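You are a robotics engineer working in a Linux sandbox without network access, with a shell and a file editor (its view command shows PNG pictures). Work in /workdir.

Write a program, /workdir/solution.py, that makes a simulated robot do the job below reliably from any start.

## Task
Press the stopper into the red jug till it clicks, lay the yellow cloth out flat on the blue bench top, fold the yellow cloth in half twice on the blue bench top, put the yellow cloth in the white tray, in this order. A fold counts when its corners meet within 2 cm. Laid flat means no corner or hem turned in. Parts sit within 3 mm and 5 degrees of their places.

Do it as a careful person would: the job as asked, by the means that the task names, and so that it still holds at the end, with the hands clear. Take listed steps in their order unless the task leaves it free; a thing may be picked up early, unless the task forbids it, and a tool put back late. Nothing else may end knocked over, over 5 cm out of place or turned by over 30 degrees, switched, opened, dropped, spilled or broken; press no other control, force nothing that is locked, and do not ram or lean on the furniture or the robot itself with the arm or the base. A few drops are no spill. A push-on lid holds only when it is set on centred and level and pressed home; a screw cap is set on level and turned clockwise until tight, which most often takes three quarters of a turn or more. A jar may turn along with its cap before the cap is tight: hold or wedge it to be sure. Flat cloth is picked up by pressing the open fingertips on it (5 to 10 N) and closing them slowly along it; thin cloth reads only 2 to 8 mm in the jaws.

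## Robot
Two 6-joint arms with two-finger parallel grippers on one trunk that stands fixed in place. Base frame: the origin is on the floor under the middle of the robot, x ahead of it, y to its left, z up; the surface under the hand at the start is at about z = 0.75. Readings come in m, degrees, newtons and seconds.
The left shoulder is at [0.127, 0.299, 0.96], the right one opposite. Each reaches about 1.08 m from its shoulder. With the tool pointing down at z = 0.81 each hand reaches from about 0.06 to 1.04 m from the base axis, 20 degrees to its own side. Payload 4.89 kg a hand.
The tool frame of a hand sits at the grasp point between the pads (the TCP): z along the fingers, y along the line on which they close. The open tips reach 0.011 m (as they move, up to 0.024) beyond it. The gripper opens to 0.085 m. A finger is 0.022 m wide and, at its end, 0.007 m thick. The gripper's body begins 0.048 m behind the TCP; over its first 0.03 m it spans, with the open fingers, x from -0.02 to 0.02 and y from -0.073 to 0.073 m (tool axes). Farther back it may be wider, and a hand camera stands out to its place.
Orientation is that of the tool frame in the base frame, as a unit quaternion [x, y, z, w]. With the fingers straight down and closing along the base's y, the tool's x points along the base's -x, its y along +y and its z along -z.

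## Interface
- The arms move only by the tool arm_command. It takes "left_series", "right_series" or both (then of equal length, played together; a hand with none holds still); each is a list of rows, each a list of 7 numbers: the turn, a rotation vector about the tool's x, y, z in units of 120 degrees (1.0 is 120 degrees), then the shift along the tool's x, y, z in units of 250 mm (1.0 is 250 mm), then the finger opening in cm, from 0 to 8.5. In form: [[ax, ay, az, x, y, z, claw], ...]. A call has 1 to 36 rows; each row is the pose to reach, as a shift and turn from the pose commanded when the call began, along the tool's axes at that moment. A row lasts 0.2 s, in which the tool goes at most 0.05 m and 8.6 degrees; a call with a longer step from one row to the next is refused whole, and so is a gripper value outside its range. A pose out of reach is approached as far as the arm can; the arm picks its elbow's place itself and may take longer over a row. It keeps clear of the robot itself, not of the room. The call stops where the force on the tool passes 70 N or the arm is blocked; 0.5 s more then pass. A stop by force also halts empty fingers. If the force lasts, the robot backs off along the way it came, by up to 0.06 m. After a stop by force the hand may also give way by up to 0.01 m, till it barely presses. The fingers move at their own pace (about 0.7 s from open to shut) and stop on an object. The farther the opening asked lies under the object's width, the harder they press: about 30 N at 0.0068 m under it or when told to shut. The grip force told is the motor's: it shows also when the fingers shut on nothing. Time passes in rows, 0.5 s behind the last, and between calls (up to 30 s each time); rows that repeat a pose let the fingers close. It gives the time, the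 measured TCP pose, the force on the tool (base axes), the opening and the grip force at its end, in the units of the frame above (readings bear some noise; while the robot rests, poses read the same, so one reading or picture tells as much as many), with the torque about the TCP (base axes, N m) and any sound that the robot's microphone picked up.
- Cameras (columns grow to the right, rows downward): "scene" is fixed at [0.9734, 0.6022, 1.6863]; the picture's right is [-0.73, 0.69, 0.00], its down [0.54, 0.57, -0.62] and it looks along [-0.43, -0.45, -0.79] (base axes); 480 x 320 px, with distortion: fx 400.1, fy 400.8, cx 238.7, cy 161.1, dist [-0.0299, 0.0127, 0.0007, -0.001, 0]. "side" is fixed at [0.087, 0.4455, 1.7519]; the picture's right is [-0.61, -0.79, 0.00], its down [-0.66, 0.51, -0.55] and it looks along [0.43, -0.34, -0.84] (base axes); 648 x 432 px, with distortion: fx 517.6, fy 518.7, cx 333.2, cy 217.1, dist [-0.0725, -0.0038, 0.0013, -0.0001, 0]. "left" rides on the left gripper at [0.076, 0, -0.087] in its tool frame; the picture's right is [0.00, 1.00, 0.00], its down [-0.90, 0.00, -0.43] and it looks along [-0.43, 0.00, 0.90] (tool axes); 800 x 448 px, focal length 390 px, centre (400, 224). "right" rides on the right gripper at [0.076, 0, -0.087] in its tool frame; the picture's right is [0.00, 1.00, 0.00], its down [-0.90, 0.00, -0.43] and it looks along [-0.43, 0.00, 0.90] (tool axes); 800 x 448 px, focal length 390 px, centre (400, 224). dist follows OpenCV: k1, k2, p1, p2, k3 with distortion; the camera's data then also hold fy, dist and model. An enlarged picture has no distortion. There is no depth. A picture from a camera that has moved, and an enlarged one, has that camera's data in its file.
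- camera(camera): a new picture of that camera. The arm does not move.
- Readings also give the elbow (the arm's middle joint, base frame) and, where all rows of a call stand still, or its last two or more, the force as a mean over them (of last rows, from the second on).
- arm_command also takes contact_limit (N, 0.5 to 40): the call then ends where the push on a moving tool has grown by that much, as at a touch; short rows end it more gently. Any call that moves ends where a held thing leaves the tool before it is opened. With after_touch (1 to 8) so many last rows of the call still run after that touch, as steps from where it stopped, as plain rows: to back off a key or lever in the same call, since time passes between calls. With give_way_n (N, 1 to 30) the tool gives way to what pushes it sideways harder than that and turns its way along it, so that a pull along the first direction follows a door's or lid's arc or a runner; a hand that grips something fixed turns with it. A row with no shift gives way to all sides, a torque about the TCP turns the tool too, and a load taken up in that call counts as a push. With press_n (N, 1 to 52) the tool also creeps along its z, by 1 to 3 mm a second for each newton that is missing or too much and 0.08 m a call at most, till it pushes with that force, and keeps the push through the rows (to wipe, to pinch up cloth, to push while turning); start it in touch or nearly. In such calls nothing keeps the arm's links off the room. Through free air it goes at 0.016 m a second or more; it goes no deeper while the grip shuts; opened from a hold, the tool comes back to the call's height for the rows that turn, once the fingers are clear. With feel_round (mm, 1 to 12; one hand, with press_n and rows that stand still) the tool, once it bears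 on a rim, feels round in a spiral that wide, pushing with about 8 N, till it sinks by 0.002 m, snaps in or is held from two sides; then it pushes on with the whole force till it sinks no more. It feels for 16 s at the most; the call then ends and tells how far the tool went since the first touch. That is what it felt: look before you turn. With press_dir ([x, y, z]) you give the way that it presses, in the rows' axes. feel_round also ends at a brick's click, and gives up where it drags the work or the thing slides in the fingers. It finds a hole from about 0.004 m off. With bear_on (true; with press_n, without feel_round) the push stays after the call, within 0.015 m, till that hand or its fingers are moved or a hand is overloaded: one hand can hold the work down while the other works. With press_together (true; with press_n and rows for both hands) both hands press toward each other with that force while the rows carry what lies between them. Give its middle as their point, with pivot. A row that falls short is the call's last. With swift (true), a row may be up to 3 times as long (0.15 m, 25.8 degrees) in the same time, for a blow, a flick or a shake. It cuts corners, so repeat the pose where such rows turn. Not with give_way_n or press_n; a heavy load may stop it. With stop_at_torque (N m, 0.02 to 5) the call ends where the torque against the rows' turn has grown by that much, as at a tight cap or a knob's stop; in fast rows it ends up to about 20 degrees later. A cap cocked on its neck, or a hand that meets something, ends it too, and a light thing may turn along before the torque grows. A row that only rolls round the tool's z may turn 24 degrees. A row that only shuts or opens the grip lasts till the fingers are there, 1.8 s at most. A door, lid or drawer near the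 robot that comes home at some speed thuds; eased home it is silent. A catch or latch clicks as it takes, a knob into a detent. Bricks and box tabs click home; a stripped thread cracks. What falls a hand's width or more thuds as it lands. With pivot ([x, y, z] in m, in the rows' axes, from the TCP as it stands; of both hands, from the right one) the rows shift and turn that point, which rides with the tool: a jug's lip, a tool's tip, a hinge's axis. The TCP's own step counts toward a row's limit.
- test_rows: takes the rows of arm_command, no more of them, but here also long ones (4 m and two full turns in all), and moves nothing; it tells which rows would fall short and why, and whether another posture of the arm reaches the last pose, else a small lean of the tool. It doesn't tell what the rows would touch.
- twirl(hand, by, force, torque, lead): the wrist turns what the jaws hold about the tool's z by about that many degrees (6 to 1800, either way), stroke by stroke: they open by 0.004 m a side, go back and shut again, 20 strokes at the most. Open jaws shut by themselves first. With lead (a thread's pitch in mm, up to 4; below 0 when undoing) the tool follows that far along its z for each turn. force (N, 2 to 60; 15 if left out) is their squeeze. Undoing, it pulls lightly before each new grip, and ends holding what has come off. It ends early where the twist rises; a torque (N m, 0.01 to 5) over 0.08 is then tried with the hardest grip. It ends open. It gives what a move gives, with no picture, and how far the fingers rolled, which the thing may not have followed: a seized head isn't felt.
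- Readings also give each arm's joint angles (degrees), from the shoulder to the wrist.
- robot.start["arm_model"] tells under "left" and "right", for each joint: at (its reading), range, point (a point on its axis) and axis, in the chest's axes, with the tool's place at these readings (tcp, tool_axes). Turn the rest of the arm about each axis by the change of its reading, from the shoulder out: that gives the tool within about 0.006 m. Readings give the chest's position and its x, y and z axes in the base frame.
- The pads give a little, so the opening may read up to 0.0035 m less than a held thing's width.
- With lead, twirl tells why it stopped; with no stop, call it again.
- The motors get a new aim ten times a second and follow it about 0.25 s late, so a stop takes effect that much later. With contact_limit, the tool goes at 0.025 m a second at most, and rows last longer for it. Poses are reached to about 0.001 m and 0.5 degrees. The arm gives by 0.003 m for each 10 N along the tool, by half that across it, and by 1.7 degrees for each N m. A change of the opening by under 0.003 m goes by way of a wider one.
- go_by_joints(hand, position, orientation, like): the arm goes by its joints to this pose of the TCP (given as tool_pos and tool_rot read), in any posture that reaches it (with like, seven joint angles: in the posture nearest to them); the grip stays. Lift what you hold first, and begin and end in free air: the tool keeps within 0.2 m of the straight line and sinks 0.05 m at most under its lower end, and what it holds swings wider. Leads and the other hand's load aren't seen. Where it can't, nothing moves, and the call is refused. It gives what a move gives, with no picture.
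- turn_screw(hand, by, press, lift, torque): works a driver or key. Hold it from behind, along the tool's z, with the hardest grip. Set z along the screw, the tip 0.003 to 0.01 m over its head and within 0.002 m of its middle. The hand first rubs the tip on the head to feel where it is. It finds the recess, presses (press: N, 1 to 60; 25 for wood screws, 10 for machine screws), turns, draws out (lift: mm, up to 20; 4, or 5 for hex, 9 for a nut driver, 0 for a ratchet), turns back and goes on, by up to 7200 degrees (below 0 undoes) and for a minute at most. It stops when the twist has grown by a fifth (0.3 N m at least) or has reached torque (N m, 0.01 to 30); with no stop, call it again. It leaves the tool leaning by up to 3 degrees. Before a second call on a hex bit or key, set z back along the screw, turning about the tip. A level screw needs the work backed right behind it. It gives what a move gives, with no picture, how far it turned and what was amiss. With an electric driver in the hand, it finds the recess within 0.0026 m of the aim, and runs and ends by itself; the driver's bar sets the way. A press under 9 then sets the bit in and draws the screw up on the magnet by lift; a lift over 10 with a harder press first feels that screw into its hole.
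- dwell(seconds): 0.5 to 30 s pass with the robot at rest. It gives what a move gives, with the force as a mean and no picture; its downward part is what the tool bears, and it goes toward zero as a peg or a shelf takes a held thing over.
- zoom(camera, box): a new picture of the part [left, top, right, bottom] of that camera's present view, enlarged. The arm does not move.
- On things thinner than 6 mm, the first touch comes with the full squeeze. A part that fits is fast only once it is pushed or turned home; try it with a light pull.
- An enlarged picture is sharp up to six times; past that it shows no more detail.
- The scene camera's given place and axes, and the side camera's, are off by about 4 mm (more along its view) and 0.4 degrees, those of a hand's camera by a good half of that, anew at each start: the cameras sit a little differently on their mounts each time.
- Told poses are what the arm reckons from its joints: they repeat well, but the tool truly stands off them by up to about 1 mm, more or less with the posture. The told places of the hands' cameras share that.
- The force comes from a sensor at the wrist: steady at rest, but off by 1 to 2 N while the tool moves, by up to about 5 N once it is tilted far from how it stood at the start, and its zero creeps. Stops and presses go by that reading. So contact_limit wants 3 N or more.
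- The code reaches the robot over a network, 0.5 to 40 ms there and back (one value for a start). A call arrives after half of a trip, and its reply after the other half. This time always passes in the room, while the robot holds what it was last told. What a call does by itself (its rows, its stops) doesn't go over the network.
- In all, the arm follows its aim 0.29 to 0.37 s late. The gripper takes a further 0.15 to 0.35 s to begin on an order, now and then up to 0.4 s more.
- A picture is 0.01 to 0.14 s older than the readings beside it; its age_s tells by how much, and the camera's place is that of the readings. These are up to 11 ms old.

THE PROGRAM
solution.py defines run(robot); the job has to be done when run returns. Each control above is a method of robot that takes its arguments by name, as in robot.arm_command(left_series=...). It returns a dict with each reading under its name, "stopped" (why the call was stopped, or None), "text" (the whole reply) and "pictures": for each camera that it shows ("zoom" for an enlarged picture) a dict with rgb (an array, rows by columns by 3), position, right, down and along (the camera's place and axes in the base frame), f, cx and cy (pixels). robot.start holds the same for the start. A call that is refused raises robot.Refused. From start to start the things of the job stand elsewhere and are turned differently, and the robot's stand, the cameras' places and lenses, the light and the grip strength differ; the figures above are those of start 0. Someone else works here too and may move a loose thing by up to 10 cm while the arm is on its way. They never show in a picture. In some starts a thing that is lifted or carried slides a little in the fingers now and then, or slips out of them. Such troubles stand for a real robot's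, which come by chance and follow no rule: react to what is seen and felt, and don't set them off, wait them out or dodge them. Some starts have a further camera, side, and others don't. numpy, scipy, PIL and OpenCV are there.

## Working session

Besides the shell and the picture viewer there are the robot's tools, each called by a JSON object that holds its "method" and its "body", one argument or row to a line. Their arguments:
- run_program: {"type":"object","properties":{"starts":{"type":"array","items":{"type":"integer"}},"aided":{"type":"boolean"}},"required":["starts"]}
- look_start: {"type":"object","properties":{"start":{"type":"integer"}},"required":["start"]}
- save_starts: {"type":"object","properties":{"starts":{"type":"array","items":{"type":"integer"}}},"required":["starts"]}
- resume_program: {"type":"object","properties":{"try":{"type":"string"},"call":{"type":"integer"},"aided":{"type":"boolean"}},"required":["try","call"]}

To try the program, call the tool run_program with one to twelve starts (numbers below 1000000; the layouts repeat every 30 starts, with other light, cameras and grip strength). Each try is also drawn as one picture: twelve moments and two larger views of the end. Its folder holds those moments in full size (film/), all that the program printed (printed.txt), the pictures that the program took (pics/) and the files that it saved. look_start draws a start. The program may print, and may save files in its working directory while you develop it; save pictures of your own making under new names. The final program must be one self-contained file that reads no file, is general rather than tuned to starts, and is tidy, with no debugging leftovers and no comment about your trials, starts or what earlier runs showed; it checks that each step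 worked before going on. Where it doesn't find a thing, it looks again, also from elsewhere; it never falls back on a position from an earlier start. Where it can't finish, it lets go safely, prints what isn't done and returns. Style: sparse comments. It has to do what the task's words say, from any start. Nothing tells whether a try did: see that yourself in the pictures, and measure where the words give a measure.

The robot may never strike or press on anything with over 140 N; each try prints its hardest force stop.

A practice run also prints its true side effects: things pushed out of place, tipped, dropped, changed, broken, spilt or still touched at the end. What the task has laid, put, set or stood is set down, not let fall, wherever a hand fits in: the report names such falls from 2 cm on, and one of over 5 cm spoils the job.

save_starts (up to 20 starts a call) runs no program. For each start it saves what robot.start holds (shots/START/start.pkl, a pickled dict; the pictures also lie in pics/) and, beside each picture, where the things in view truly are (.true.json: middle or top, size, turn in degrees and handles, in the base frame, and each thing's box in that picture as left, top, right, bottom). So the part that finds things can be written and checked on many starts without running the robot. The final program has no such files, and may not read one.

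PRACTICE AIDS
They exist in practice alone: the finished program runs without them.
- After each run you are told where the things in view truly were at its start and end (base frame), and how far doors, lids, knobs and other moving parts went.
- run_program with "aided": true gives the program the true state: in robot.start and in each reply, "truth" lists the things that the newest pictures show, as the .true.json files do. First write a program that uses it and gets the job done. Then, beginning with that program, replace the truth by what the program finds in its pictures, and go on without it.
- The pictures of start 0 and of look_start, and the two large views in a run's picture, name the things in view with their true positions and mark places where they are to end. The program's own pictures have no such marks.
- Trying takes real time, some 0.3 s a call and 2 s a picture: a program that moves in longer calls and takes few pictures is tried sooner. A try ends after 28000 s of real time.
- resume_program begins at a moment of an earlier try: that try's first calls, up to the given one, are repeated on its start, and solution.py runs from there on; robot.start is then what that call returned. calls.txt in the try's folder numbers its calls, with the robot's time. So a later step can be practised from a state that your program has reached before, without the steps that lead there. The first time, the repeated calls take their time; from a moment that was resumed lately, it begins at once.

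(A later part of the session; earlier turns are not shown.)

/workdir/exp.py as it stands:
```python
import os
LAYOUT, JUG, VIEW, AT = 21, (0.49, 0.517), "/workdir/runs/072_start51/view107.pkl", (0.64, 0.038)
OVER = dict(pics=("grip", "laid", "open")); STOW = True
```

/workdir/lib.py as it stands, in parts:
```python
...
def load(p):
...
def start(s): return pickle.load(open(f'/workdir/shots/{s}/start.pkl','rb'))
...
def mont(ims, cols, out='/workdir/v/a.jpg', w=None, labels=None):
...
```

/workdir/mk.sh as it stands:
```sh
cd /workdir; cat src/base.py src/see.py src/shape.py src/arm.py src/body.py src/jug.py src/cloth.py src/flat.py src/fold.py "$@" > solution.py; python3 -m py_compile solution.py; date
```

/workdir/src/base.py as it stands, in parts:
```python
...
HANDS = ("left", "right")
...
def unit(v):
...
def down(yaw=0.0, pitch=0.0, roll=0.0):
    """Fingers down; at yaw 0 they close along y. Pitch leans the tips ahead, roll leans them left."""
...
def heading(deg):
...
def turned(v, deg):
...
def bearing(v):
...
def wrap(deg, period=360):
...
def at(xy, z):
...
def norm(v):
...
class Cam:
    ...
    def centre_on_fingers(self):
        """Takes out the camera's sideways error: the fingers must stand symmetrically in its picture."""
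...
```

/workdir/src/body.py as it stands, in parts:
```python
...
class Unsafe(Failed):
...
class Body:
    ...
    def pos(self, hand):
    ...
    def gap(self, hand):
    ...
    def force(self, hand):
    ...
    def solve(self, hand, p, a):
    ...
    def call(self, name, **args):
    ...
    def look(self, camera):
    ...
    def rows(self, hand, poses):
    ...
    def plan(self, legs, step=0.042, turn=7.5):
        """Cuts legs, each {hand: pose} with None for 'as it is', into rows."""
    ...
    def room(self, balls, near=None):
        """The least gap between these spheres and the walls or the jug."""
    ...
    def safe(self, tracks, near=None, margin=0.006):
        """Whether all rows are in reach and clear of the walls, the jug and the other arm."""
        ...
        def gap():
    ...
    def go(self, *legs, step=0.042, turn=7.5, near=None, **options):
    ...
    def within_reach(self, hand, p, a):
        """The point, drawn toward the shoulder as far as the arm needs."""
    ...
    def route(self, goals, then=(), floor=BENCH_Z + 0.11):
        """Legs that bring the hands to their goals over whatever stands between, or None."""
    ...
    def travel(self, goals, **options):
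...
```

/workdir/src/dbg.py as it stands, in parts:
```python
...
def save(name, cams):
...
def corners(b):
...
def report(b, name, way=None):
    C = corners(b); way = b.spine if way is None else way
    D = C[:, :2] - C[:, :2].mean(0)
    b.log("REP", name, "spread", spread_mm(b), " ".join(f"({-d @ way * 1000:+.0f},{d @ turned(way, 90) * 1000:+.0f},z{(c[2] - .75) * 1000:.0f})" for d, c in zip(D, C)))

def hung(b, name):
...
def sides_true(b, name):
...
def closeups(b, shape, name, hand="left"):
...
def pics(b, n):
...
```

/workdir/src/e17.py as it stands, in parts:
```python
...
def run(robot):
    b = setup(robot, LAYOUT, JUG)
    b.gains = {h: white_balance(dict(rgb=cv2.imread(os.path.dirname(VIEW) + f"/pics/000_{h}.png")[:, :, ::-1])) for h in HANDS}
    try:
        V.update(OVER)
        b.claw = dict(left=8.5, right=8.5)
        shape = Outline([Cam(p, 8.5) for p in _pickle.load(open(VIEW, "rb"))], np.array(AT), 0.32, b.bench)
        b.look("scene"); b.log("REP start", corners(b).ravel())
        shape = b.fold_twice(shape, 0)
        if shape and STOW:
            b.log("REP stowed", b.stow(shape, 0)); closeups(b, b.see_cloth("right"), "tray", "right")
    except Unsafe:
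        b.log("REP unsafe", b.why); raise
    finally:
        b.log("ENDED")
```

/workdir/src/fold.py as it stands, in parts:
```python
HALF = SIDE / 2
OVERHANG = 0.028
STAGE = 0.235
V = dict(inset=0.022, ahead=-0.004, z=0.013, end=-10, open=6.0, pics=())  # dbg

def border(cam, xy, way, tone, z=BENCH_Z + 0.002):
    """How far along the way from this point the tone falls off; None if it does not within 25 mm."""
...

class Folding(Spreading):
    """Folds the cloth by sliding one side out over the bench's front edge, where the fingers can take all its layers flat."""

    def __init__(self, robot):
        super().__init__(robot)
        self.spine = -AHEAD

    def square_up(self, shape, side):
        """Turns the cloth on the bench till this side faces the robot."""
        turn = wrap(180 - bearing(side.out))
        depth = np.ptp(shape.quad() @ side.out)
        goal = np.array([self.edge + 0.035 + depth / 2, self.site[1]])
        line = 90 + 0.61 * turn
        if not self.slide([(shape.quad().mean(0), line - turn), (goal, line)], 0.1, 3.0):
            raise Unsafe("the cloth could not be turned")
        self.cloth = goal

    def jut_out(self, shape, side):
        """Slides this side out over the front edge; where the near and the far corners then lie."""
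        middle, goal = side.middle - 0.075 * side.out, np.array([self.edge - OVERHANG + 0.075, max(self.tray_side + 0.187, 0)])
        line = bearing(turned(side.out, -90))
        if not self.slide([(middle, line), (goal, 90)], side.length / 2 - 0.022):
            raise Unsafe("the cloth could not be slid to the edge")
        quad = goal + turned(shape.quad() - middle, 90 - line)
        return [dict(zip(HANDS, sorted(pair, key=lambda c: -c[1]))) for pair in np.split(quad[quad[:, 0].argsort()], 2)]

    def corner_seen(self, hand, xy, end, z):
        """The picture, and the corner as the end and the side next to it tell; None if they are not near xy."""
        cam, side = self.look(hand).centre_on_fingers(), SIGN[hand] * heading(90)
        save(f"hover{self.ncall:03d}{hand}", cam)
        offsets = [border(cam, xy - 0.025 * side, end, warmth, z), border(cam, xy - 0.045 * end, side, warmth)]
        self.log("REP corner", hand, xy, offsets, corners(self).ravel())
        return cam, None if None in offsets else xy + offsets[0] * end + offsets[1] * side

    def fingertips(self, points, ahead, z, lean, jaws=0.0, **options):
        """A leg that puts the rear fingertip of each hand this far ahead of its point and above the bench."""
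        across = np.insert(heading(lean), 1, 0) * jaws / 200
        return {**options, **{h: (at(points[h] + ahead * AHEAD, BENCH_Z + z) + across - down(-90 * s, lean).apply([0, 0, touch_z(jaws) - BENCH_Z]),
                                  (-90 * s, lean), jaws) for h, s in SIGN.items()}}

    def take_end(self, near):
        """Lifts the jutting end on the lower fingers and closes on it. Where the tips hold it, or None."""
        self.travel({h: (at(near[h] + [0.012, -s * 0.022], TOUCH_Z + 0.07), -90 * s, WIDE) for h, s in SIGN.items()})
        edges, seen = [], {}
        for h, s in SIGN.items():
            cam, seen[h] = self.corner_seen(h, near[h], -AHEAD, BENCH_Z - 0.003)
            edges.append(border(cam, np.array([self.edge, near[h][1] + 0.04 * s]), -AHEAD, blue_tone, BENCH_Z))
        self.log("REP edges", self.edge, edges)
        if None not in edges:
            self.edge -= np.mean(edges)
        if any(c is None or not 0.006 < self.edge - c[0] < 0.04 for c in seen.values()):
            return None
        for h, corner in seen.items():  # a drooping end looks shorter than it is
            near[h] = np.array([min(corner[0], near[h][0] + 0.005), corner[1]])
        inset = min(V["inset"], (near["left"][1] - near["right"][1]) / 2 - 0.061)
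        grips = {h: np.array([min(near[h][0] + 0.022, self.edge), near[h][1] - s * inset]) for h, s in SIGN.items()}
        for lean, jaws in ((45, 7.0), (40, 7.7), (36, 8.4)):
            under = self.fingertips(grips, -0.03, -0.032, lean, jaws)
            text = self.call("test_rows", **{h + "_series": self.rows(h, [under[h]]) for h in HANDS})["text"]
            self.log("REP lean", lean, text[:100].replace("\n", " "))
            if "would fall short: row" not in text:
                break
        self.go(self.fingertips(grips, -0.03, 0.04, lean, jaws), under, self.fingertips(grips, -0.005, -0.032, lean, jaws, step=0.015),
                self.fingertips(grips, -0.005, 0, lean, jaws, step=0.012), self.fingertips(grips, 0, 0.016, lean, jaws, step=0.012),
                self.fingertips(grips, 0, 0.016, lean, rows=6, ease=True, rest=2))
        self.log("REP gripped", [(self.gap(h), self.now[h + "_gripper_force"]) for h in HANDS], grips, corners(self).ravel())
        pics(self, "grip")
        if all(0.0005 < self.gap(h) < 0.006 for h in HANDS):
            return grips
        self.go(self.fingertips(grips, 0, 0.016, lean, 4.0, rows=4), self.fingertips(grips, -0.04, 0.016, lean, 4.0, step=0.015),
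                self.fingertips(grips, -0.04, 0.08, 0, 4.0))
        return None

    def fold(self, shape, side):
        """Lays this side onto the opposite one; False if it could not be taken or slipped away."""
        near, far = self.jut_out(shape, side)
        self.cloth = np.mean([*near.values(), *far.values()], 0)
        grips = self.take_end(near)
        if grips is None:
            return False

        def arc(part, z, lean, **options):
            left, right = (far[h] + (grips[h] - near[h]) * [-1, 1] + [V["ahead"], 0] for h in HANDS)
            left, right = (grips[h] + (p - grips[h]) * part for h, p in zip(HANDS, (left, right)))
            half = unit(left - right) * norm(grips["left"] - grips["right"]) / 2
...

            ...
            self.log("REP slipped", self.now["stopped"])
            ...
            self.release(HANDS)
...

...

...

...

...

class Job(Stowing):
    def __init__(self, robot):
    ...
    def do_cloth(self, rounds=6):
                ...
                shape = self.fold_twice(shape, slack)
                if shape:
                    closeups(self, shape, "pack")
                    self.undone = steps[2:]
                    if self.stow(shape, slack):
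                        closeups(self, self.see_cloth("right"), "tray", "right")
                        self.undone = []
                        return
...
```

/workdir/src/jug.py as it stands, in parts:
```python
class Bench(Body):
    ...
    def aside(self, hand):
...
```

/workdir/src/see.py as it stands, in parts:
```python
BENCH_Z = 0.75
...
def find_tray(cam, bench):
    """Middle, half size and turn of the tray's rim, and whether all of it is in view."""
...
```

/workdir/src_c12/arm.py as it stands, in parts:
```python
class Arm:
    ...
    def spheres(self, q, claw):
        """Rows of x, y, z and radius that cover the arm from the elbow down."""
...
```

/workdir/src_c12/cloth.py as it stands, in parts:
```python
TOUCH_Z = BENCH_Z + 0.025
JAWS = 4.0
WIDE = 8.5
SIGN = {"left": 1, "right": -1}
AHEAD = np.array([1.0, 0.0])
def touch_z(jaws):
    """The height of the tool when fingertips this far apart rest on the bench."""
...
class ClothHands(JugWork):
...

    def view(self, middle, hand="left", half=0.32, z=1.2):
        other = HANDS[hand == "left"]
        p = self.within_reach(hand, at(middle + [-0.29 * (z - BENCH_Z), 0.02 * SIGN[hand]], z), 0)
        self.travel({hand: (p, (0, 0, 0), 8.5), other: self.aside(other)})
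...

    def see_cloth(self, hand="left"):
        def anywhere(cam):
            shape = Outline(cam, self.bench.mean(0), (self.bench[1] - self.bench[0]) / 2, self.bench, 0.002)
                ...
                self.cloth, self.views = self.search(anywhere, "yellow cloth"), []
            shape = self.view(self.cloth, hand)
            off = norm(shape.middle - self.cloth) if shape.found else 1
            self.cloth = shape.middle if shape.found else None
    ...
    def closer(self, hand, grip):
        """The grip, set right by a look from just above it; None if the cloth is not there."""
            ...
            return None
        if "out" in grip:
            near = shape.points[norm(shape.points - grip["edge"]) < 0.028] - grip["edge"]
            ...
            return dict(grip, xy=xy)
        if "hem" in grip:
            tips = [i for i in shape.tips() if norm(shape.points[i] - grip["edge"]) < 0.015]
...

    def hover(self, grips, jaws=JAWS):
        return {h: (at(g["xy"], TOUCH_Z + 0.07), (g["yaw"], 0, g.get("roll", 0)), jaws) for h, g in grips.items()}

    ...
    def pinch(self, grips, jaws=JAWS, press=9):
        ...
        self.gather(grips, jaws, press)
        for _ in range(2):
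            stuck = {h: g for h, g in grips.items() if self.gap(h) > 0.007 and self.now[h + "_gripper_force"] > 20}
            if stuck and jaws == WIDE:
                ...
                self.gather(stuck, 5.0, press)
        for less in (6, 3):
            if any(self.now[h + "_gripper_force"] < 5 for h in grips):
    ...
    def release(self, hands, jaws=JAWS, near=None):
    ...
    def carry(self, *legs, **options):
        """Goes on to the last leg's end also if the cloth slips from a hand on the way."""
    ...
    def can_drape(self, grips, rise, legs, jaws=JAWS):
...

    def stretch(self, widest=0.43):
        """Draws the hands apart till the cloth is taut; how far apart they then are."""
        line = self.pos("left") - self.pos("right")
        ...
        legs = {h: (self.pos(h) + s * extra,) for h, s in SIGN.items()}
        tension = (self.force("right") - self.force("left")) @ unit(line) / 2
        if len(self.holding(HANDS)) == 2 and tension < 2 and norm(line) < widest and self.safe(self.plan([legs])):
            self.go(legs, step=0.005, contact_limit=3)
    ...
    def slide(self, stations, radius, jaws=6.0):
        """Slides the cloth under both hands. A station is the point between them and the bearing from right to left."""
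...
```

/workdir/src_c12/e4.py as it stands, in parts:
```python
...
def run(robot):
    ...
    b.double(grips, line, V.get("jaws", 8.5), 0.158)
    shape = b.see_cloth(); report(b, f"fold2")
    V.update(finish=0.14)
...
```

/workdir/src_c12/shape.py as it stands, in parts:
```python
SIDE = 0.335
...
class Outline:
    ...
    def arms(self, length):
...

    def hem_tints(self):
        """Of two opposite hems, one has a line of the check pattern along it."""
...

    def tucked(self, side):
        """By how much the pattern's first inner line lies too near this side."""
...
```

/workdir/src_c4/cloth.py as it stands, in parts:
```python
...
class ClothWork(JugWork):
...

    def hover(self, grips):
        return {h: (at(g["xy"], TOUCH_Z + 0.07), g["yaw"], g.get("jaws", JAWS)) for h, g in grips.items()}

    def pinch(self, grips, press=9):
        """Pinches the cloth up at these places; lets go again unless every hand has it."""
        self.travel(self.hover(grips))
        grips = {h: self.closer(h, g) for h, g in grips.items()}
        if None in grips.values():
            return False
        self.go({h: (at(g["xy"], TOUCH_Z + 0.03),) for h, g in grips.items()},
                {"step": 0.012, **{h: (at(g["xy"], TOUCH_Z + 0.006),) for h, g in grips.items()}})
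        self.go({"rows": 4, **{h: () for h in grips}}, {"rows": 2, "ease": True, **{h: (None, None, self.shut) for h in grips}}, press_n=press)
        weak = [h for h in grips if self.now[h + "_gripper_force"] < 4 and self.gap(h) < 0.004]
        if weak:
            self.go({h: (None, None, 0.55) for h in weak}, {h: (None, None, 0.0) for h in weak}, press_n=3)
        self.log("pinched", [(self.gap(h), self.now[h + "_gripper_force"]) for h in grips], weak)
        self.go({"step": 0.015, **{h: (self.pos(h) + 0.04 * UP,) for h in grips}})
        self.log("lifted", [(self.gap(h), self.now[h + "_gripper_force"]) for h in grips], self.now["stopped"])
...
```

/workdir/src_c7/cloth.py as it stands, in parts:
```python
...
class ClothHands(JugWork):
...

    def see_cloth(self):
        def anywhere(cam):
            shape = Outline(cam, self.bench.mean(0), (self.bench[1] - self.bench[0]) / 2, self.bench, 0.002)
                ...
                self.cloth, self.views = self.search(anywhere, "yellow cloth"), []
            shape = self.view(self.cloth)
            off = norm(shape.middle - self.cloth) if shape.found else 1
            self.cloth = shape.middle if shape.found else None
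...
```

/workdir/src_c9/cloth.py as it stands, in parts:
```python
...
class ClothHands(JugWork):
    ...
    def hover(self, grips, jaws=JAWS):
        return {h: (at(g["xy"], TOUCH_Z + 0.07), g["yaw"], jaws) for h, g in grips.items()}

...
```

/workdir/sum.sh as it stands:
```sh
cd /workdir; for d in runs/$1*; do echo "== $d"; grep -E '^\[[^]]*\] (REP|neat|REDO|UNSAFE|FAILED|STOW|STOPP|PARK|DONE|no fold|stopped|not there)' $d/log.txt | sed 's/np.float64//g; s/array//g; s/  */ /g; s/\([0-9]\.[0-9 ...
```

View /workdir/v/b.jpg

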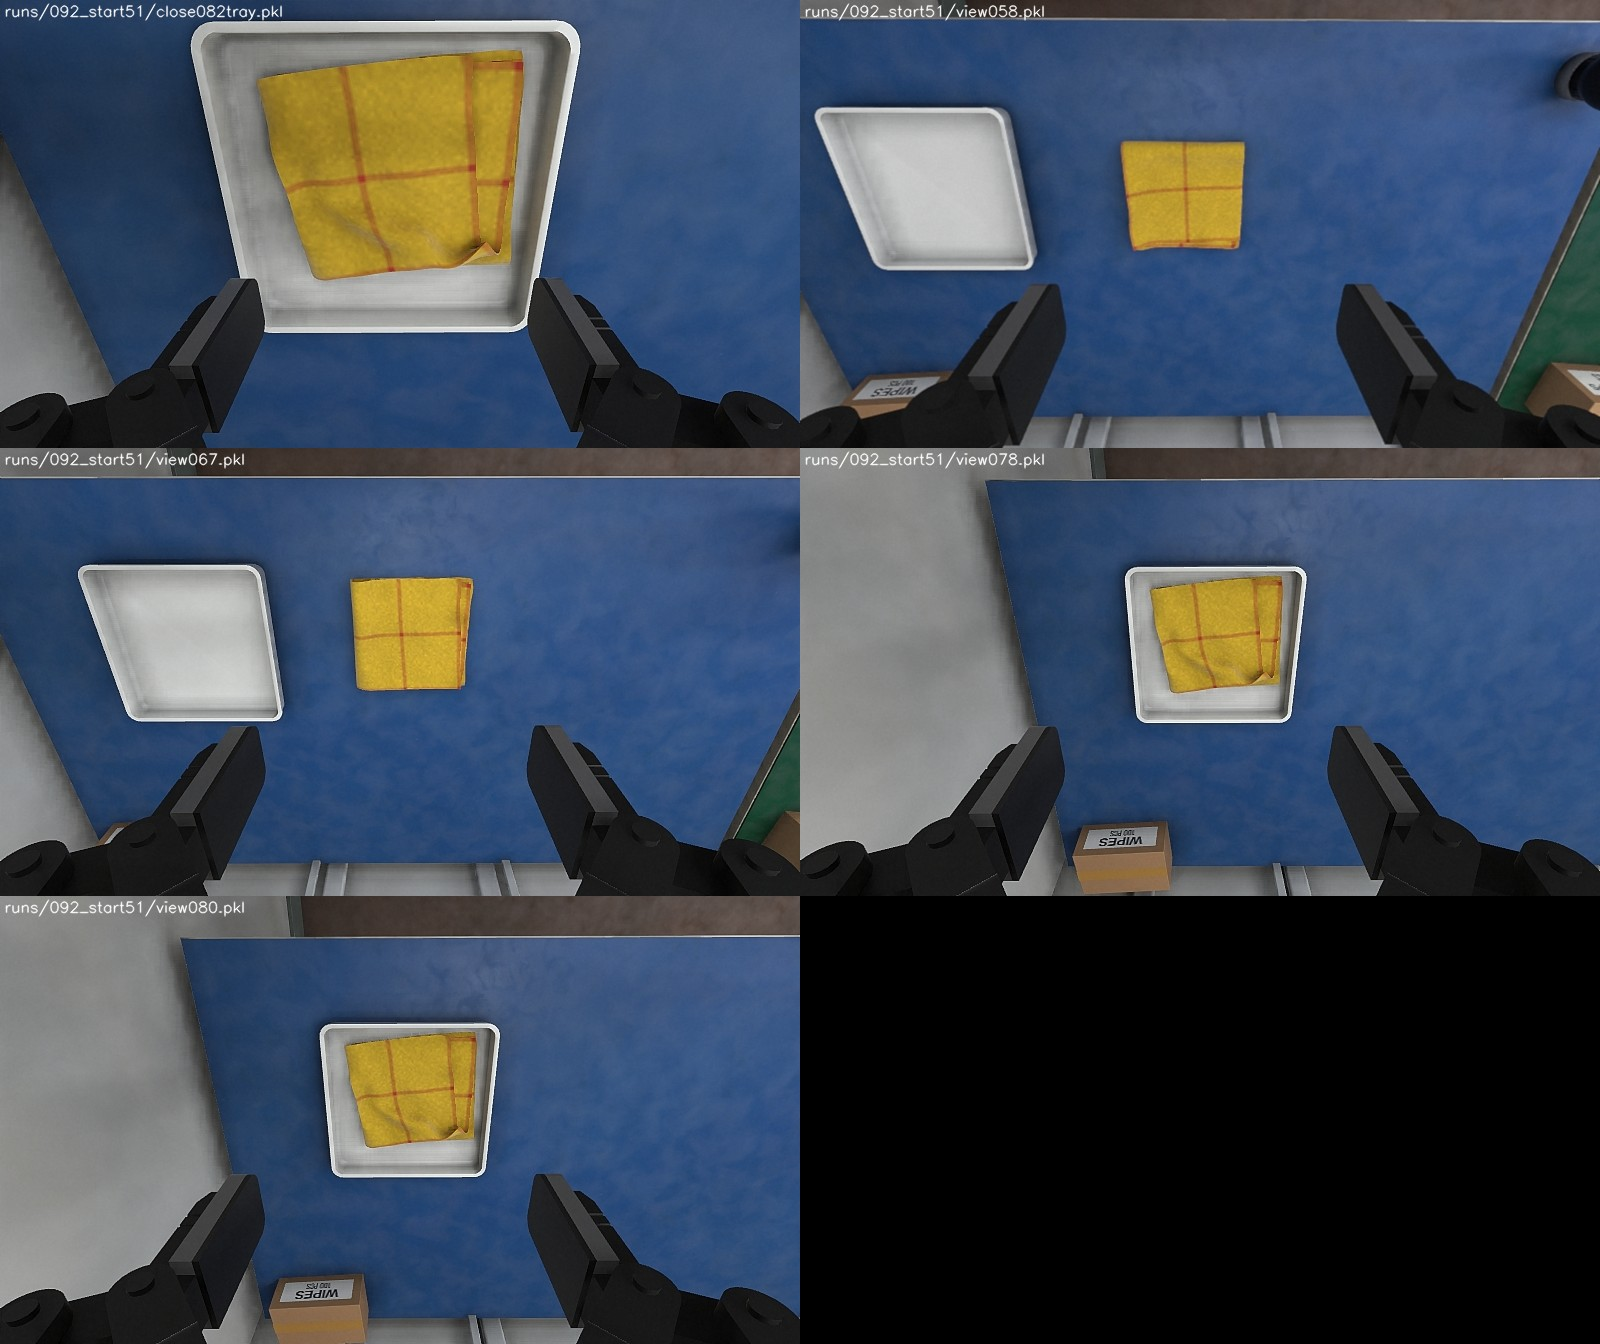

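```bash
cd /workdir && python3 - <<'E'
s=open('src/fold.py').read()
a=s.index('class Folding('); b=s.index('class Job(')
new='''class Folding(Spreading):
    """Folds the cloth by sliding one side out over the bench's front edge, where the fingers can take all its layers flat."""

    def __init__(self, robot):
        super().__init__(robot)
        self.skew = 0.0

    def square_up(self, shape, side):
        """Turns the cloth on the bench till this side faces the robot."""
        turn = wrap(180 - bearing(side.out))
        depth = np.ptp(shape.quad() @ side.out)
        goal = np.array([self.edge + 0.035 + depth / 2, self.site[1]])
        line, radius = 90 + 0.61 * turn, min(max(depth, side.length) / 2 - 0.02, 0.1)
        if not self.slide([(shape.quad().mean(0), line - turn), (goal, line)], radius, 3.0):
            raise Unsafe("the cloth could not be turned")
        self.cloth = goal

    def faces_robot(self, side):
        return side.out[0] < -0.98 and side.middle[0] > self.edge + 0.008

    def corner_seen(self, hand, xy, end, z):
        """The picture, and the corner as the end and the side next to it tell; None if they are not near xy."""
        cam, side = self.look(hand).centre_on_fingers(), SIGN[hand] * heading(90)
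        save(f"hover{self.ncall:03d}{hand}", cam)
        offsets = [border(cam, xy - 0.025 * side, end, warmth, z), border(cam, xy - 0.045 * end, side, warmth)]
        self.log("REP corner", hand, xy, offsets, corners(self).ravel())
        return cam, None if None in offsets else xy + offsets[0] * end + offsets[1] * side

    def jut_out(self, shape, side):
        """Slides this side out over the front edge. Where its corners then lie (None if they are not seen there) and the far ones."""
        middle = side.middle - 0.075 * side.out
        goal = np.array([self.edge - OVERHANG + 0.075, max(self.tray_side + 0.187, 0)])
        line = bearing(turned(side.out, -90))
        if not self.slide([(middle, line), (goal, 90)], max(side.length / 2 - 0.022, 0.062)):
            raise Unsafe("the cloth could not be slid to the edge")
        quad = goal + turned(shape.quad() - middle, 90 - line)
        self.cloth = quad.mean(0)
        near, far = (dict(zip(HANDS, sorted(pair, key=lambda c: -c[1]))) for pair in np.split(quad[quad[:, 0].argsort()], 2))
        self.travel({h: (at(xy + [0.012, 0], TOUCH_Z + 0.07), -90 * SIGN[h], WIDE) for h, xy in inset(near).items()})
        edges, seen = [], {}
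        for h, s in SIGN.items():
            cam, seen[h] = self.corner_seen(h, near[h], -AHEAD, BENCH_Z - 0.003)
            edges.append(border(cam, np.array([self.edge, near[h][1] + 0.04 * s]), -AHEAD, blue_tone, BENCH_Z))
        self.log("REP edges", self.edge, edges)
        if None not in edges:
            self.edge -= np.mean(edges)
        if any(c is None or not 0.006 < self.edge - c[0] < 0.04 for c in seen.values()):
            return None, far
        # A drooping end looks shorter than it is.
        return {h: np.array([min(c[0], near[h][0] + 0.005), c[1]]) for h, c in seen.items()}, far

    def fingertips(self, points, ahead, z, lean, jaws=0.0, **options):
        """A leg that puts the rear fingertip of each hand this far ahead of its point and above the bench."""
        leg, across = options, np.insert(heading(lean), 1, 0) * jaws / 200
        for h, xy in points.items():
            tip = down(-90 * SIGN[h], lean).apply([0, 0, touch_z(jaws) - BENCH_Z])
            leg[h] = (at(xy + ahead * AHEAD, BENCH_Z + z) + across - tip, (-90 * SIGN[h], lean), jaws)
        return leg

    def take_end(self, ends):
        """Lifts the jutting end on the lower fingers and closes on it. Where the tips hold it, or None."""
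        grips = {h: np.array([min(x + DEPTH, self.edge), y]) for h, (x, y) in ends.items()}

        def tips(*pose, **options):
            return self.fingertips(grips, *pose, **options)

        for lean, jaws in ((45, 7.0), (40, 7.7), (36, 8.4)):
            under = tips(-0.03, -0.032, lean, jaws)
            text = self.call("test_rows", **{h + "_series": self.rows(h, [under[h]]) for h in grips})["text"]
            self.log("REP lean", lean, text[:100].replace("\\n", " "))
            if "fall short" not in text:
                break
        self.go(tips(-0.03, 0.04, lean, jaws), under, tips(-0.005, -0.032, lean, jaws, step=0.015), tips(-0.005, 0, lean, jaws, step=0.012),
                tips(0, 0.016, lean, jaws, step=0.012), tips(0, 0.016, lean, rows=6, ease=True, rest=2))
        self.log("REP gripped", [(self.gap(h), self.now[h + "_gripper_force"]) for h in grips], grips, corners(self).ravel())
        pics(self, "grip")
        if all(0.0009 < self.gap(h) < 0.008 for h in grips):
            return grips
        self.go(tips(0, 0.016, lean, JAWS, rows=4), tips(-0.04, 0.016, lean, JAWS, step=0.015), tips(-0.04, 0.08, 0, JAWS))
        return None

    def fold(self, shape, side):
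        """Lays this side onto the opposite one; False if it could not be taken or slipped away."""
        near, far = self.jut_out(shape, side)
        grips = near and self.take_end(inset(near))
        if not grips:
            return False

        def arc(part, z, lean, *jaws, **options):
            left, right = (far[h] + (grips[h] - near[h]) * [-1, 1] + [V["ahead"], 0] for h in HANDS)
            left, right = (grips[h] + (p - grips[h]) * part for h, p in zip(HANDS, (left, right)))
            half = unit(left - right) * norm(grips["left"] - grips["right"]) / 2
            return self.fingertips({h: (left + right) / 2 + s * half for h, s in SIGN.items()}, 0, z, lean, *jaws, **options)

        def far_corners():
            found = {h: self.corner_seen(h, far[h], AHEAD, BENCH_Z + 0.002)[1] for h in HANDS}
            return {h: far[h] if xy is None else xy for h, xy in found.items()}

        top = arc(0.52, 0.125, 0, rest=1)
        if self.go(arc(0.12, 0.05, 30), arc(0.35, 0.105, 15), top, step=0.025)["stopped"]:
            self.log("REP slipped", self.now["stopped"])
            self.carry(arc(0, 0.02, 15), step=0.025)
            self.release(HANDS)
            return False
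        hung(self, "top %s" % [self.gap(h) for h in HANDS])
        pics(self, "top")
        far = far_corners()
        self.carry(arc(0.76, 0.088, -10), arc(0.94, 0.035, -10), arc(1, V["z"], -10, step=0.012, rest=1), step=0.022)
        pics(self, "laid")
        self.log("REP laid", corners(self).ravel(), self.force("left"), self.force("right"))
        self.go({h: (None, None, 6.0) for h in HANDS})
        pics(self, "open")
        self.log("REP opened", corners(self).ravel())
        self.go({"step": 0.015, **{h: (self.pos(h) + [0.01, 0, 0.06],) for h in HANDS}}, {"rest": 1, **{h: top[h][:2] for h in HANDS}})
        self.skew = sum(xy[1] - far[h][1] for h, xy in far_corners().items())
        self.log("REP skew", self.skew)
        self.cloth = np.mean(list(far.values()), 0) - HALF / 2 * AHEAD
        return True

    def is_neat(self, shape, length, slack):
        """Whether the outline is a clean rectangle of the right size: layers that lie askew make it larger or ragged."""
        sides = sorted(shape.sides(), key=lambda s: s.length)
        excess = np.array([s.length for s in sides]) - [HALF, HALF, length, length]
        self.log("neat?", *(f"{bearing(s.out):.0f}:{s.length * 1000:.0f}/{s.ragged * 1000:.0f}/{s.missing * 1000:.0f}" for s in shape.sides()))
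        report(self, "seen", -AHEAD)
        return shape.whole and np.abs(excess).max() < 0.016 + slack and all(s.ragged < 0.009 + slack and s.missing < 0.016 + slack for s in sides)

    def at_edge(self, work, shape, way, is_sound):
        """Turns the side that lies this way to the robot and does the work on it; the new outline, or None if the cloth gets out of shape."""
        for _ in range(6):
            if not is_sound(shape):
                return None
            side, way = max(shape.sides(), key=lambda s: s.out @ way), -AHEAD
            if not self.faces_robot(side):
                self.square_up(shape, side)
            elif work(shape, side):
                return self.see_cloth()
            else:
                shape = self.see_cloth()
                self.square_up(shape, max(shape.sides(), key=lambda s: s.out @ way))
            shape = self.see_cloth()
        return None

    def fold_twice(self, shape, slack):
        """The outline of the folded cloth, or None if a fold came out badly."""
        sides_true(self, "flat")
        shape = self.at_edge(self.fold, shape, -AHEAD, lambda s: min(side.length for side in s.sides()) > SIDE - 0.03)
        # Folding the end where the lower layer stands out lets the upper layer's crease nest inside the lower one's.
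        return shape and self.at_edge(self.fold, shape, heading(-90 if self.skew > 0 else 90), lambda s: self.is_neat(s, SIDE, slack))


class Stowing(Folding):
    """Carries the folded cloth by its spine and draws it over the tray's far rim, so that all layers trail the same way."""

    def check_tray(self):
        for _ in range(3):
            p = self.within_reach("right", at(self.tray[0] + [-0.14, 0.02], 1.22), 0)
            self.travel({"right": (p, (0, 0, 0), WIDE), "left": self.aside("left")})
            found = find_tray(self.look("right"), self.bench)
            self.log("tray", found, self.tray)
            if found is not None and found[3] and np.ptp(found[1]) < 0.012:
                self.tray = found
                return
            if found is not None:
                self.tray = (found[0], *self.tray[1:])

    def lay_in_tray(self, shape, side):
        """False if the spine could not be taken."""
        self.check_tray()
        near, _ = self.jut_out(shape, side)
        if not near:
            return False
        self.travel({"left": self.aside("left")})
        grip = self.take_end({"right": (near["left"] + near["right"]) / 2})
        if not grip:
            return False
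        tray = {"right": self.tray[0]}
        if self.go(*(self.fingertips(grip, *pose) for pose in ((0.03, 0.07, 30), (0.08, 0.14, 20), (0.12, 0.205, 20))), step=0.025)["stopped"]:
            raise Unsafe("the cloth slipped from the fingers")
        self.carry(self.fingertips(tray, 0.15, 0.205, 20, rest=2), step=0.03)
        hung(self, "hang")
        pics(self, "hang")
        path = ((0.14, 0.165, 20), (0.08, 0.135, 20), (0.02, 0.095, 20), (-0.04, 0.052, 15), (V["stop"], 0.018, 10))
        self.carry(*(self.fingertips(tray, *pose) for pose in path), step=0.018, near="tray")
        self.log("REP in tray", self.gap("right"), self.force("right"), corners(self).ravel())
        pics(self, "in")
        self.release(["right"], 4.0, "tray")
        self.cloth = self.tray[0]
        return True

    def stow(self, shape, slack):
        """True once the cloth is seen to lie folded inside the tray."""
        shape = self.at_edge(self.lay_in_tray, shape, -AHEAD, lambda s: self.is_neat(s, HALF, slack))
        middle, half, turn = self.tray[:3]
        return shape and self.is_neat(shape, HALF, slack + 0.002) and (np.abs(turned(shape.points - middle, -turn)) < half).all()


'''
s=s[:a]+new+s[b:]
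s=s.replace('STAGE = 0.235\n','DEPTH = 0.022\n').replace('V = dict(inset=0.022, ahead=-0.004, z=0.013, end=-10, open=6.0, pics=())','V = dict(ahead=-0.002, z=0.013, stop=-0.066, pics=())')
s=s.replace('''class Folding(Spreading):''','''def inset(corners):
    """Places for the two hands just inside these corners."""
    step = min(0.022, (corners["left"][1] - corners["right"][1]) / 2 - 0.061)
    return {h: corners[h] - [0, s * step] for h, s in SIGN.items()}


class Folding(Spreading):''')
s=s.replace('''                if shape:
                    closeups(self, shape, "pack")
                    self.undone = steps[2:]
                    if self.stow(shape, slack):
                        closeups(self, self.see_cloth("right"), "tray", "right")
''','''                if shape and self.is_neat(shape, HALF, slack):
                    self.undone = steps[2:]
                    if self.stow(shape, slack):
''')
open('src/fold.py','w').write(s)
s=open('src/cloth.py').read()
s=s.replace('''    def see_cloth(self, hand="left"):
''','''    def see_cloth(self):
''').replace('''            shape = self.view(self.cloth, hand)
''','''            shape = self.view(self.cloth)
''').replace('''    def view(self, middle, hand="left", half=0.32, z=1.2):
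        other = HANDS[hand == "left"]
''','''    def view(self, middle, half=0.32, z=1.2):
        hand, other = HANDS if middle[1] > self.tray_side else HANDS[::-1]
''')
a=s.index('        if "out" in grip:'); b=s.index('        if "hem" in grip:')
s=s[:a]+s[b:]
a=s.index('        for _ in range(2):\n            stuck'); b=s.index('        for less in (6, 3):')
s=s[:a]+s[b:]
s=s.replace('''(g["yaw"], 0, g.get("roll", 0)), jaws)''','''g["yaw"], jaws)''')
open('src/cloth.py','w').write(s)
s=open('src/dbg.py').read()
s=s.replace("b.spine if way is None","-AHEAD if way is None")
open('src/dbg.py','w').write(s)
s=open('src/e17.py').read()
s=s.replace('b.see_cloth("right")','b.see_cloth()')
open('src/e17.py','w').write(s)
E
grep -n "def gather" -A32 src/cloth.py; grep -n "pinch(\|can_drape(\|self.drape(\|self.hover(\|self.lower(" src/*.py | grep -v "old\|src/e"
cat > t37.py <<'E'
from lib import *
for n in "body jug cloth flat fold".split(): exec(open(f'/workdir/src/{n}.py').read())
class R: start=start(23)
b=Job(R())
for edge,y in ((.33,.03),(.33,-.12),(.53,.03),(.53,-.12)):
    b.bench=np.array([[edge,y-.605],[edge+.69,y+.605]]); tray={'right':np.array([edge+.215,y-.32])}; b.tray=(tray['right'],np.array([.118,.118]),0)
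    out=[]
    for pose in ((.15,.205,20),(0.14, 0.165, 20), (0.08, 0.135, 20), (0.02, 0.095, 20), (-0.04, 0.052, 15), (-.066, 0.018, 10)):
        p,a,c=b.fingertips(tray,*pose)['right']; q=b.solve('right',p,a)
        out.append(None if q is None else (round(np.degrees(q[2])), round(1000*b.room(b.arms['right'].spheres(q,0)))))
    print(edge,y,out)
E
python3 t37.py
```

```text
91:    def gather(self, grips, jaws, press):
92-        """Presses the open fingertips on the cloth and closes them along it."""
93-        settle = [{"rows": 4, **{h: () for h in grips}}]
94-        for claw in np.linspace(jaws, 0, 2 if jaws <= JAWS else 5)[1:]:
95-            self.go(*settle, {"rows": 2, "ease": True, **{h: (None, None, claw) for h in grips}}, press_n=press)
96-            settle = []
97-
98-    def pinch(self, grips, jaws=JAWS, press=9):
99-        """Pinches the cloth up at these places; lets go again unless every hand has it."""
100-        self.travel(self.hover(grips, jaws))
101-        fine = {h: self.closer(h, g) for h, g in grips.items()}
102-        if None in fine.values():
103-            return False
104-        grips = fine if self.safe(self.plan(self.lower(fine, jaws))) else grips
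105-        self.go(*self.lower(grips, jaws))
106-        self.gather(grips, jaws, press)
107-        for less in (6, 3):
108-            if any(self.now[h + "_gripper_force"] < 5 for h in grips):
109-                self.go({h: (None, None, 0.55 if self.gap(h) < 0.004 and less < 6 else 0.0) for h in grips},
110-                        {"rows": 2, **{h: (None, None, 0.0) for h in grips}}, press_n=less)
111-        self.log("pinched", [(self.gap(h), self.now[h + "_gripper_force"]) for h in grips])
112-        self.go({"step": 0.015, **{h: (self.pos(h) + 0.04 * UP,) for h in grips}})
113-        self.log("lifted", [(self.gap(h), self.now[h + "_gripper_force"]) for h in grips], self.now["stopped"])
114-        if len(self.holding(grips)) == len(grips):
115-            return True
116-        self.go({"step": 0.015, **{h: (at(g["xy"], TOUCH_Z + 0.005),) for h, g in grips.items()}})
117-        self.release(grips)
118-        return False
119-
120-    def release(self, hands, jaws=JAWS, near=None):
121-        self.go({h: (None, None, jaws) for h in hands}, near=near)
122-        self.go({"step": 0.02, **{h: (self.pos(h) - self.rot(h).apply([0, 0, 0.06]),) for h in hands}}, near=near)
123-
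src/cloth.py:98:    def pinch(self, grips, jaws=JAWS, press=9):
src/cloth.py:100:        self.travel(self.hover(grips, jaws))
src/cloth.py:104:        grips = fine if self.safe(self.plan(self.lower(fine, jaws))) else grips
src/cloth.py:105:        self.go(*self.lower(grips, jaws))
src/cloth.py:156:    def can_drape(self, grips, rise, legs, jaws=JAWS):
src/cloth.py:159:        return self.route(self.hover(grips, jaws), self.lower(grips, jaws) + [shut] + rise + legs + [leave])
src/flat.py:24:            way = self.route({other: self.aside(other), **self.hover({hand: grip})}, self.lower({hand: grip}) + legs)
src/flat.py:31:        if not self.pinch({hand: grip}):
src/flat.py:75:            rise, lay, width = self.drape(grips, self.site + 0.025 * way, heading(90), way, SIDE - CELL)
src/flat.py:76:            if self.can_drape(grips, rise, lay(width)):
src/flat.py:81:        if not self.pinch(grips):
0.33 0.03 [(105, 101), (110, 101), (121, 101), (132, 101), (139, 54), (140, 15)]
0.33 -0.12 [(108, 145), (112, 129), (123, 106), (135, 105), (142, 54), (144, 15)]
0.53 0.03 [(67, 100), (72, 100), (86, 101), (99, 101), (107, 54), (109, 15)]
0.53 -0.12 [(69, 135), (74, 129), (89, 106), (102, 105), (110, 54), (111, 15)]
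```

```bash
cd /workdir && python3 - <<'E'
s=open('src/cloth.py').read()
a=s.index('    def hover(self, grips'); b=s.index('        for less in (6, 3):')
s=s[:a]+'''    def hover(self, grips):
        return {h: (at(g["xy"], TOUCH_Z + 0.07), g["yaw"], JAWS) for h, g in grips.items()}

    def lower(self, grips):
        return [{h: (at(g["xy"], TOUCH_Z + 0.03),) for h, g in grips.items()},
                {"step": 0.012, **{h: (at(g["xy"], touch_z(JAWS) + 0.007),) for h, g in grips.items()}}]

    def pinch(self, grips):
        """Presses the open fingertips on the cloth and closes them along it; lets go again unless every hand has it."""
        self.travel(self.hover(grips))
        fine = {h: self.closer(h, g) for h, g in grips.items()}
        if None in fine.values():
            return False
        grips = fine if self.safe(self.plan(self.lower(fine))) else grips
        self.go(*self.lower(grips))
        self.go({"rows": 4, **{h: () for h in grips}}, {"rows": 2, "ease": True, **{h: (None, None, 0.0) for h in grips}}, press_n=9)
'''+s[b:]
s=s.replace('def can_drape(self, grips, rise, legs, jaws=JAWS):','def can_drape(self, grips, rise, legs):').replace('self.route(self.hover(grips, jaws), self.lower(grips, jaws) + [shut]','self.route(self.hover(grips), self.lower(grips) + [shut]')
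open('src/cloth.py','w').write(s)
s=open('src/shape.py').read()
a=s.index('    def hem_tints('); b=s.index('    def tucked(')
s=s[:a]+s[b:]
open('src/shape.py','w').write(s)
E
sed -i 's/pics=("grip", "laid", "open")/pics=("open", "hang", "in")/' exp.py; sh mk.sh src/dbg.py src/e17.py
```

```text
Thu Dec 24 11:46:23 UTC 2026
```

{"method": "resume_program", "body": {
  "try": "072_start51",
  "call": 107,
  "aided": true
}}

```text
start 51: the program ran to its end; ended at 277 s after 31 calls; force stops 0; side effects: none; picture: runs/093_start51/film.png
truly, at the start (base frame, m): small red jug middle [0.533, 0.198, 0.842], turned 8.0 degrees; small black stopper middle [0.697, 0.394, 0.77], turned 121.0 degrees; yellow cloth middle [0.81, 0.225, 0.77], its own corners [[0.727, 0.273, 0.76], [0.728, 0.157, 0.767], [0.799, 0.073, 0.753], [0.86, 0.32, 0.751]], 32% lying open; blue bench top top [0.775, -0.02, 0.75], turned -90.0 degrees; tray top [0.645, -0.34, 0.754], turned -90.0 degrees; white tray middle [0.645, -0.34, 0.766], turned -90.0 degrees
truly, at the end (base frame, m): small red jug middle [0.478, 0.514, 0.842], turned 8.0 degrees; small black stopper middle [0.49, 0.516, 0.931], turned 120.0 degrees; yellow cloth middle [0.636, 0.037, 0.752], its own corners [[0.798, 0.011, 0.778], [0.472, 0.016, 0.753], [0.472, -0.053, 0.753], [0.802, -0.041, 0.751]], 50% lying open; blue bench top top [0.775, -0.02, 0.75], turned -90.0 degrees; tray top [0.645, -0.34, 0.754], turned -90.0 degrees; white tray middle [0.645, -0.34, 0.766], turned -90.0 degrees
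```

```bash
cd /workdir && sh sum.sh 093 && python3 -c "
from lib import *
fs=sorted(glob.glob('runs/093*/zoom*.pkl')+glob.glob('runs/093*/close*.pkl'))
mont([load(f).rgb for f in fs],4,w=450,labels=[os.path.basename(f) for f in fs])"
```

```text
== runs/093_start51
[223.5 c1] REP start [ 0.467 0.204 0.751 0.485 -0.13 0.751 0.814 -0.118 0.751 0.799 0.205 0.751]
[223.5 c1] REP flat [334. 329. 323. 332.] [1. 1. 1. 1.] 0.99
[236.3 c8] REP corner left [0.402 0.1687] [(-0.0079), (-0.0029)] [ 0.409 0.167 0.739 0.413 -0.164 0.732 0.734 -0.174 0.752 0.736 0.153 0.751]
[236.3 c9] REP corner right [ 0.402 -0.1687] [(-0.0119), (-0.0004)] [ 0.409 0.167 0.739 0.413 -0.164 0.732 0.734 -0.174 0.752 0.736 0.153 0.751]
[236.3 c9] REP edges 0.4300 [(0.0025), (0.0045)]
[236.3 c10] REP lean 45 every row is in reach
[242.1 c11] REP gripped [(0.0016, 39.8), (0.0016, 40.2)] {'left': ([0.4265, 0.1437]), 'right': ([ 0.4265, -0.1462])} [ 0.413 0.161 0.779 0.411 -0.155 0.783 0.734 -0.174 0.752 0.736 0.153 0.751]
[245.3 c13] REP top [0.0016, 0.0016] (-0,+162,z-7) (+1,-153,z-0) (+167,-160,z-149) (+156,+165,z-149) w289 [ 0. -0.4 -0.4]
[245.3 c14] REP corner left [0.7377 0.1439] [(-0.0044), (0.0075)] [ 0.578 0.151 0.893 0.573 -0.164 0.9 0.739 -0.174 0.751 0.734 0.152 0.751]
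[245.3 c15] REP corner right [ 0.7303 -0.1827] [(0.0035), (-0.0049)] [ 0.578 0.151 0.893 0.573 -0.164 0.9 0.739 -0.174 0.751 0.734 0.152 0.751]
[248.7 c16] REP laid [ 0.715 0.149 0.781 0.717 -0.167 0.786 0.745 -0.176 0.753 0.74 0.151 0.751] [ 0.1 -0.6 1.6] [-0.5 1.9 0.3]
[250.4 c19] REP opened [ 0.692 0.147 0.782 0.687 -0.166 0.784 0.745 -0.176 0.751 0.739 0.151 0.751]
[253.2 c21] REP corner left [0.7332 0.1514] [(0.0050), (0.0040)] [ 0.689 0.148 0.779 0.677 -0.175 0.753 0.745 -0.176 0.752 0.739 0.151 0.751]
[253.2 c22] REP corner right [ 0.7338 -0.1777] [(0.0070), (0.0025)] [ 0.689 0.148 0.779 0.677 -0.175 0.753 0.745 -0.176 0.752 0.739 0.151 0.751]
[253.2 c22] REP skew 0.0015
[257.1 c24] neat? -178:340/2/6 -89:163/4/1 1:333/3/2 88:167/3/4
[257.1 c24] REP seen spread 332 (-24,-161,z29) (-35,+162,z3) (+32,+163,z2) (+26,-164,z1)
[277.3 c31] neat? 180:164/1/1 -88:342/1/4 3:166/9/8 92:334/1/4
[277.3 c31] REP seen spread 335 (+162,-28,z28) (-164,-33,z3) (-164,+36,z3) (+166,+24,z1)
```

View /workdir/v/a.jpg

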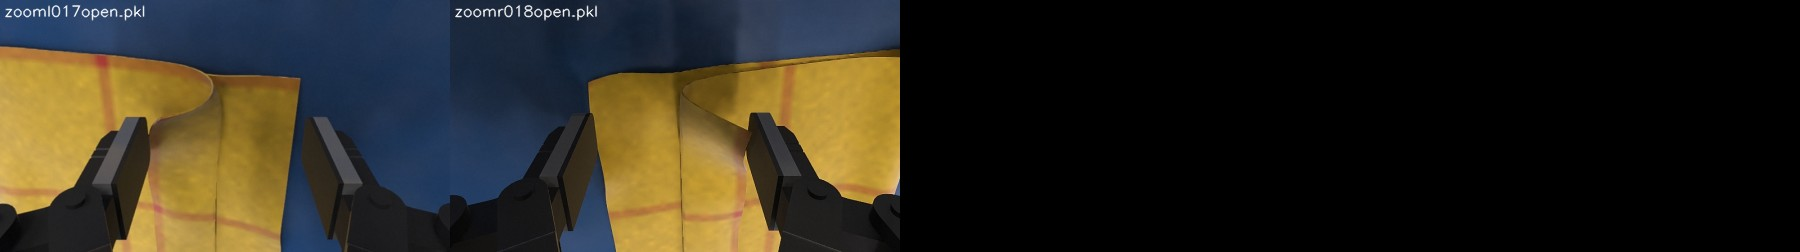

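```bash
cd /workdir && python3 - <<'E'
s=open('src/fold.py').read()
s=s.replace('''        def arc(part, z, lean, *jaws, **options):
''','''        def arc(part, z, lean, **options):
''').replace('''            half = unit(left - right) * norm(grips["left"] - grips["right"]) / 2
            return self.fingertips({h: (left + right) / 2 + s * half for h, s in SIGN.items()}, 0, z, lean, *jaws, **options)
''','''            half = unit(left - right) * width / 2
            return self.fingertips({h: (left + right) / 2 + s * half for h, s in SIGN.items()}, 0, z, lean, **options)
''').replace('''        top = arc(0.52, 0.125, 0, rest=1)
''','''        width = norm(grips["left"] - grips["right"])
        top = arc(0.52, 0.125, 0, rest=2)
''').replace('''        far = far_corners()
''','''        far, slack = far_corners(), self.tension()
        while HALF < width < side.length - 0.035 and self.tension() < slack + 1.2:
            width += 0.002
            self.go(dict(top, **{h: (top[h][0] + [0, s * (width - norm(grips["left"] - grips["right"])) / 2, 0],) for h, s in SIGN.items()}))
            self.log("REP taut", width, side.length, self.tension() - slack)
''').replace('''        self.go({h: (None, None, 6.0) for h in HANDS})
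        pics(self, "open")
        self.log("REP opened", corners(self).ravel())
        self.go({"step": 0.015, **{h: (self.pos(h) + [0.01, 0, 0.06],) for h in HANDS}}, {"rest": 1, **{h: top[h][:2] for h in HANDS}})
''','''        self.go({h: (None, None, JAWS) for h in HANDS})
        pics(self, "open")
        self.log("REP opened", corners(self).ravel())
        sweep = [{h: (self.pos(h) + way, lean and (-90 * s, lean)) for h, s in SIGN.items()} for way, lean in (([0.035, 0, 0], -3), ([0.04, 0, 0.05], 3))]
        self.go(*sweep, {"rest": 1, "step": 0.04, **{h: (*top[h][:2], 6.0) for h in HANDS}}, step=0.012)
''').replace("lean and (-90 * s, lean)","(-90 * s, lean)")
open('src/fold.py','w').write(s)
s=open('src/cloth.py').read()
s=s.replace('''    def stretch(self, widest=0.43):
''','''    def tension(self):
        return (self.force("right") - self.force("left")) @ unit(self.pos("left") - self.pos("right")) / 2

    def stretch(self, widest=0.43):
''').replace('''        tension = (self.force("right") - self.force("left")) @ unit(line) / 2
''','').replace("and tension < 2 and","and self.tension() < 2 and")
open('src/cloth.py','w').write(s)
E
sed -i 's/pics=("open", "hang", "in")/pics=("laid", "open", "hang", "in")/' exp.py; sh mk.sh src/dbg.py src/e17.py
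```

```text
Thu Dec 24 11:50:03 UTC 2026
```

{"method": "resume_program", "body": {
  "try": "072_start51",
  "call": 107,
  "aided": true
}}

```text
start 51: the program ran to its end; ended at 371 s after 94 calls; force stops 0; side effects: none; picture: runs/094_start51/film.png
truly, at the start (base frame, m): small red jug middle [0.533, 0.198, 0.842], turned 8.0 degrees; small black stopper middle [0.697, 0.394, 0.77], turned 121.0 degrees; yellow cloth middle [0.81, 0.225, 0.77], its own corners [[0.727, 0.273, 0.76], [0.728, 0.157, 0.767], [0.799, 0.073, 0.753], [0.86, 0.32, 0.751]], 32% lying open; blue bench top top [0.775, -0.02, 0.75], turned -90.0 degrees; tray top [0.645, -0.34, 0.754], turned -90.0 degrees; white tray middle [0.645, -0.34, 0.766], turned -90.0 degrees
truly, at the end (base frame, m): small red jug middle [0.478, 0.514, 0.842], turned 8.0 degrees; small black stopper middle [0.49, 0.516, 0.931], turned 120.0 degrees; yellow cloth middle [0.63, -0.345, 0.757], its own corners [[0.712, -0.428, 0.755], [0.709, -0.424, 0.757], [0.706, -0.425, 0.76], [0.705, -0.425, 0.755]], 26% lying open; blue bench top top [0.775, -0.02, 0.75], turned -90.0 degrees; tray top [0.645, -0.34, 0.754], turned -90.0 degrees; white tray middle [0.645, -0.34, 0.766], turned -90.0 degrees
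```

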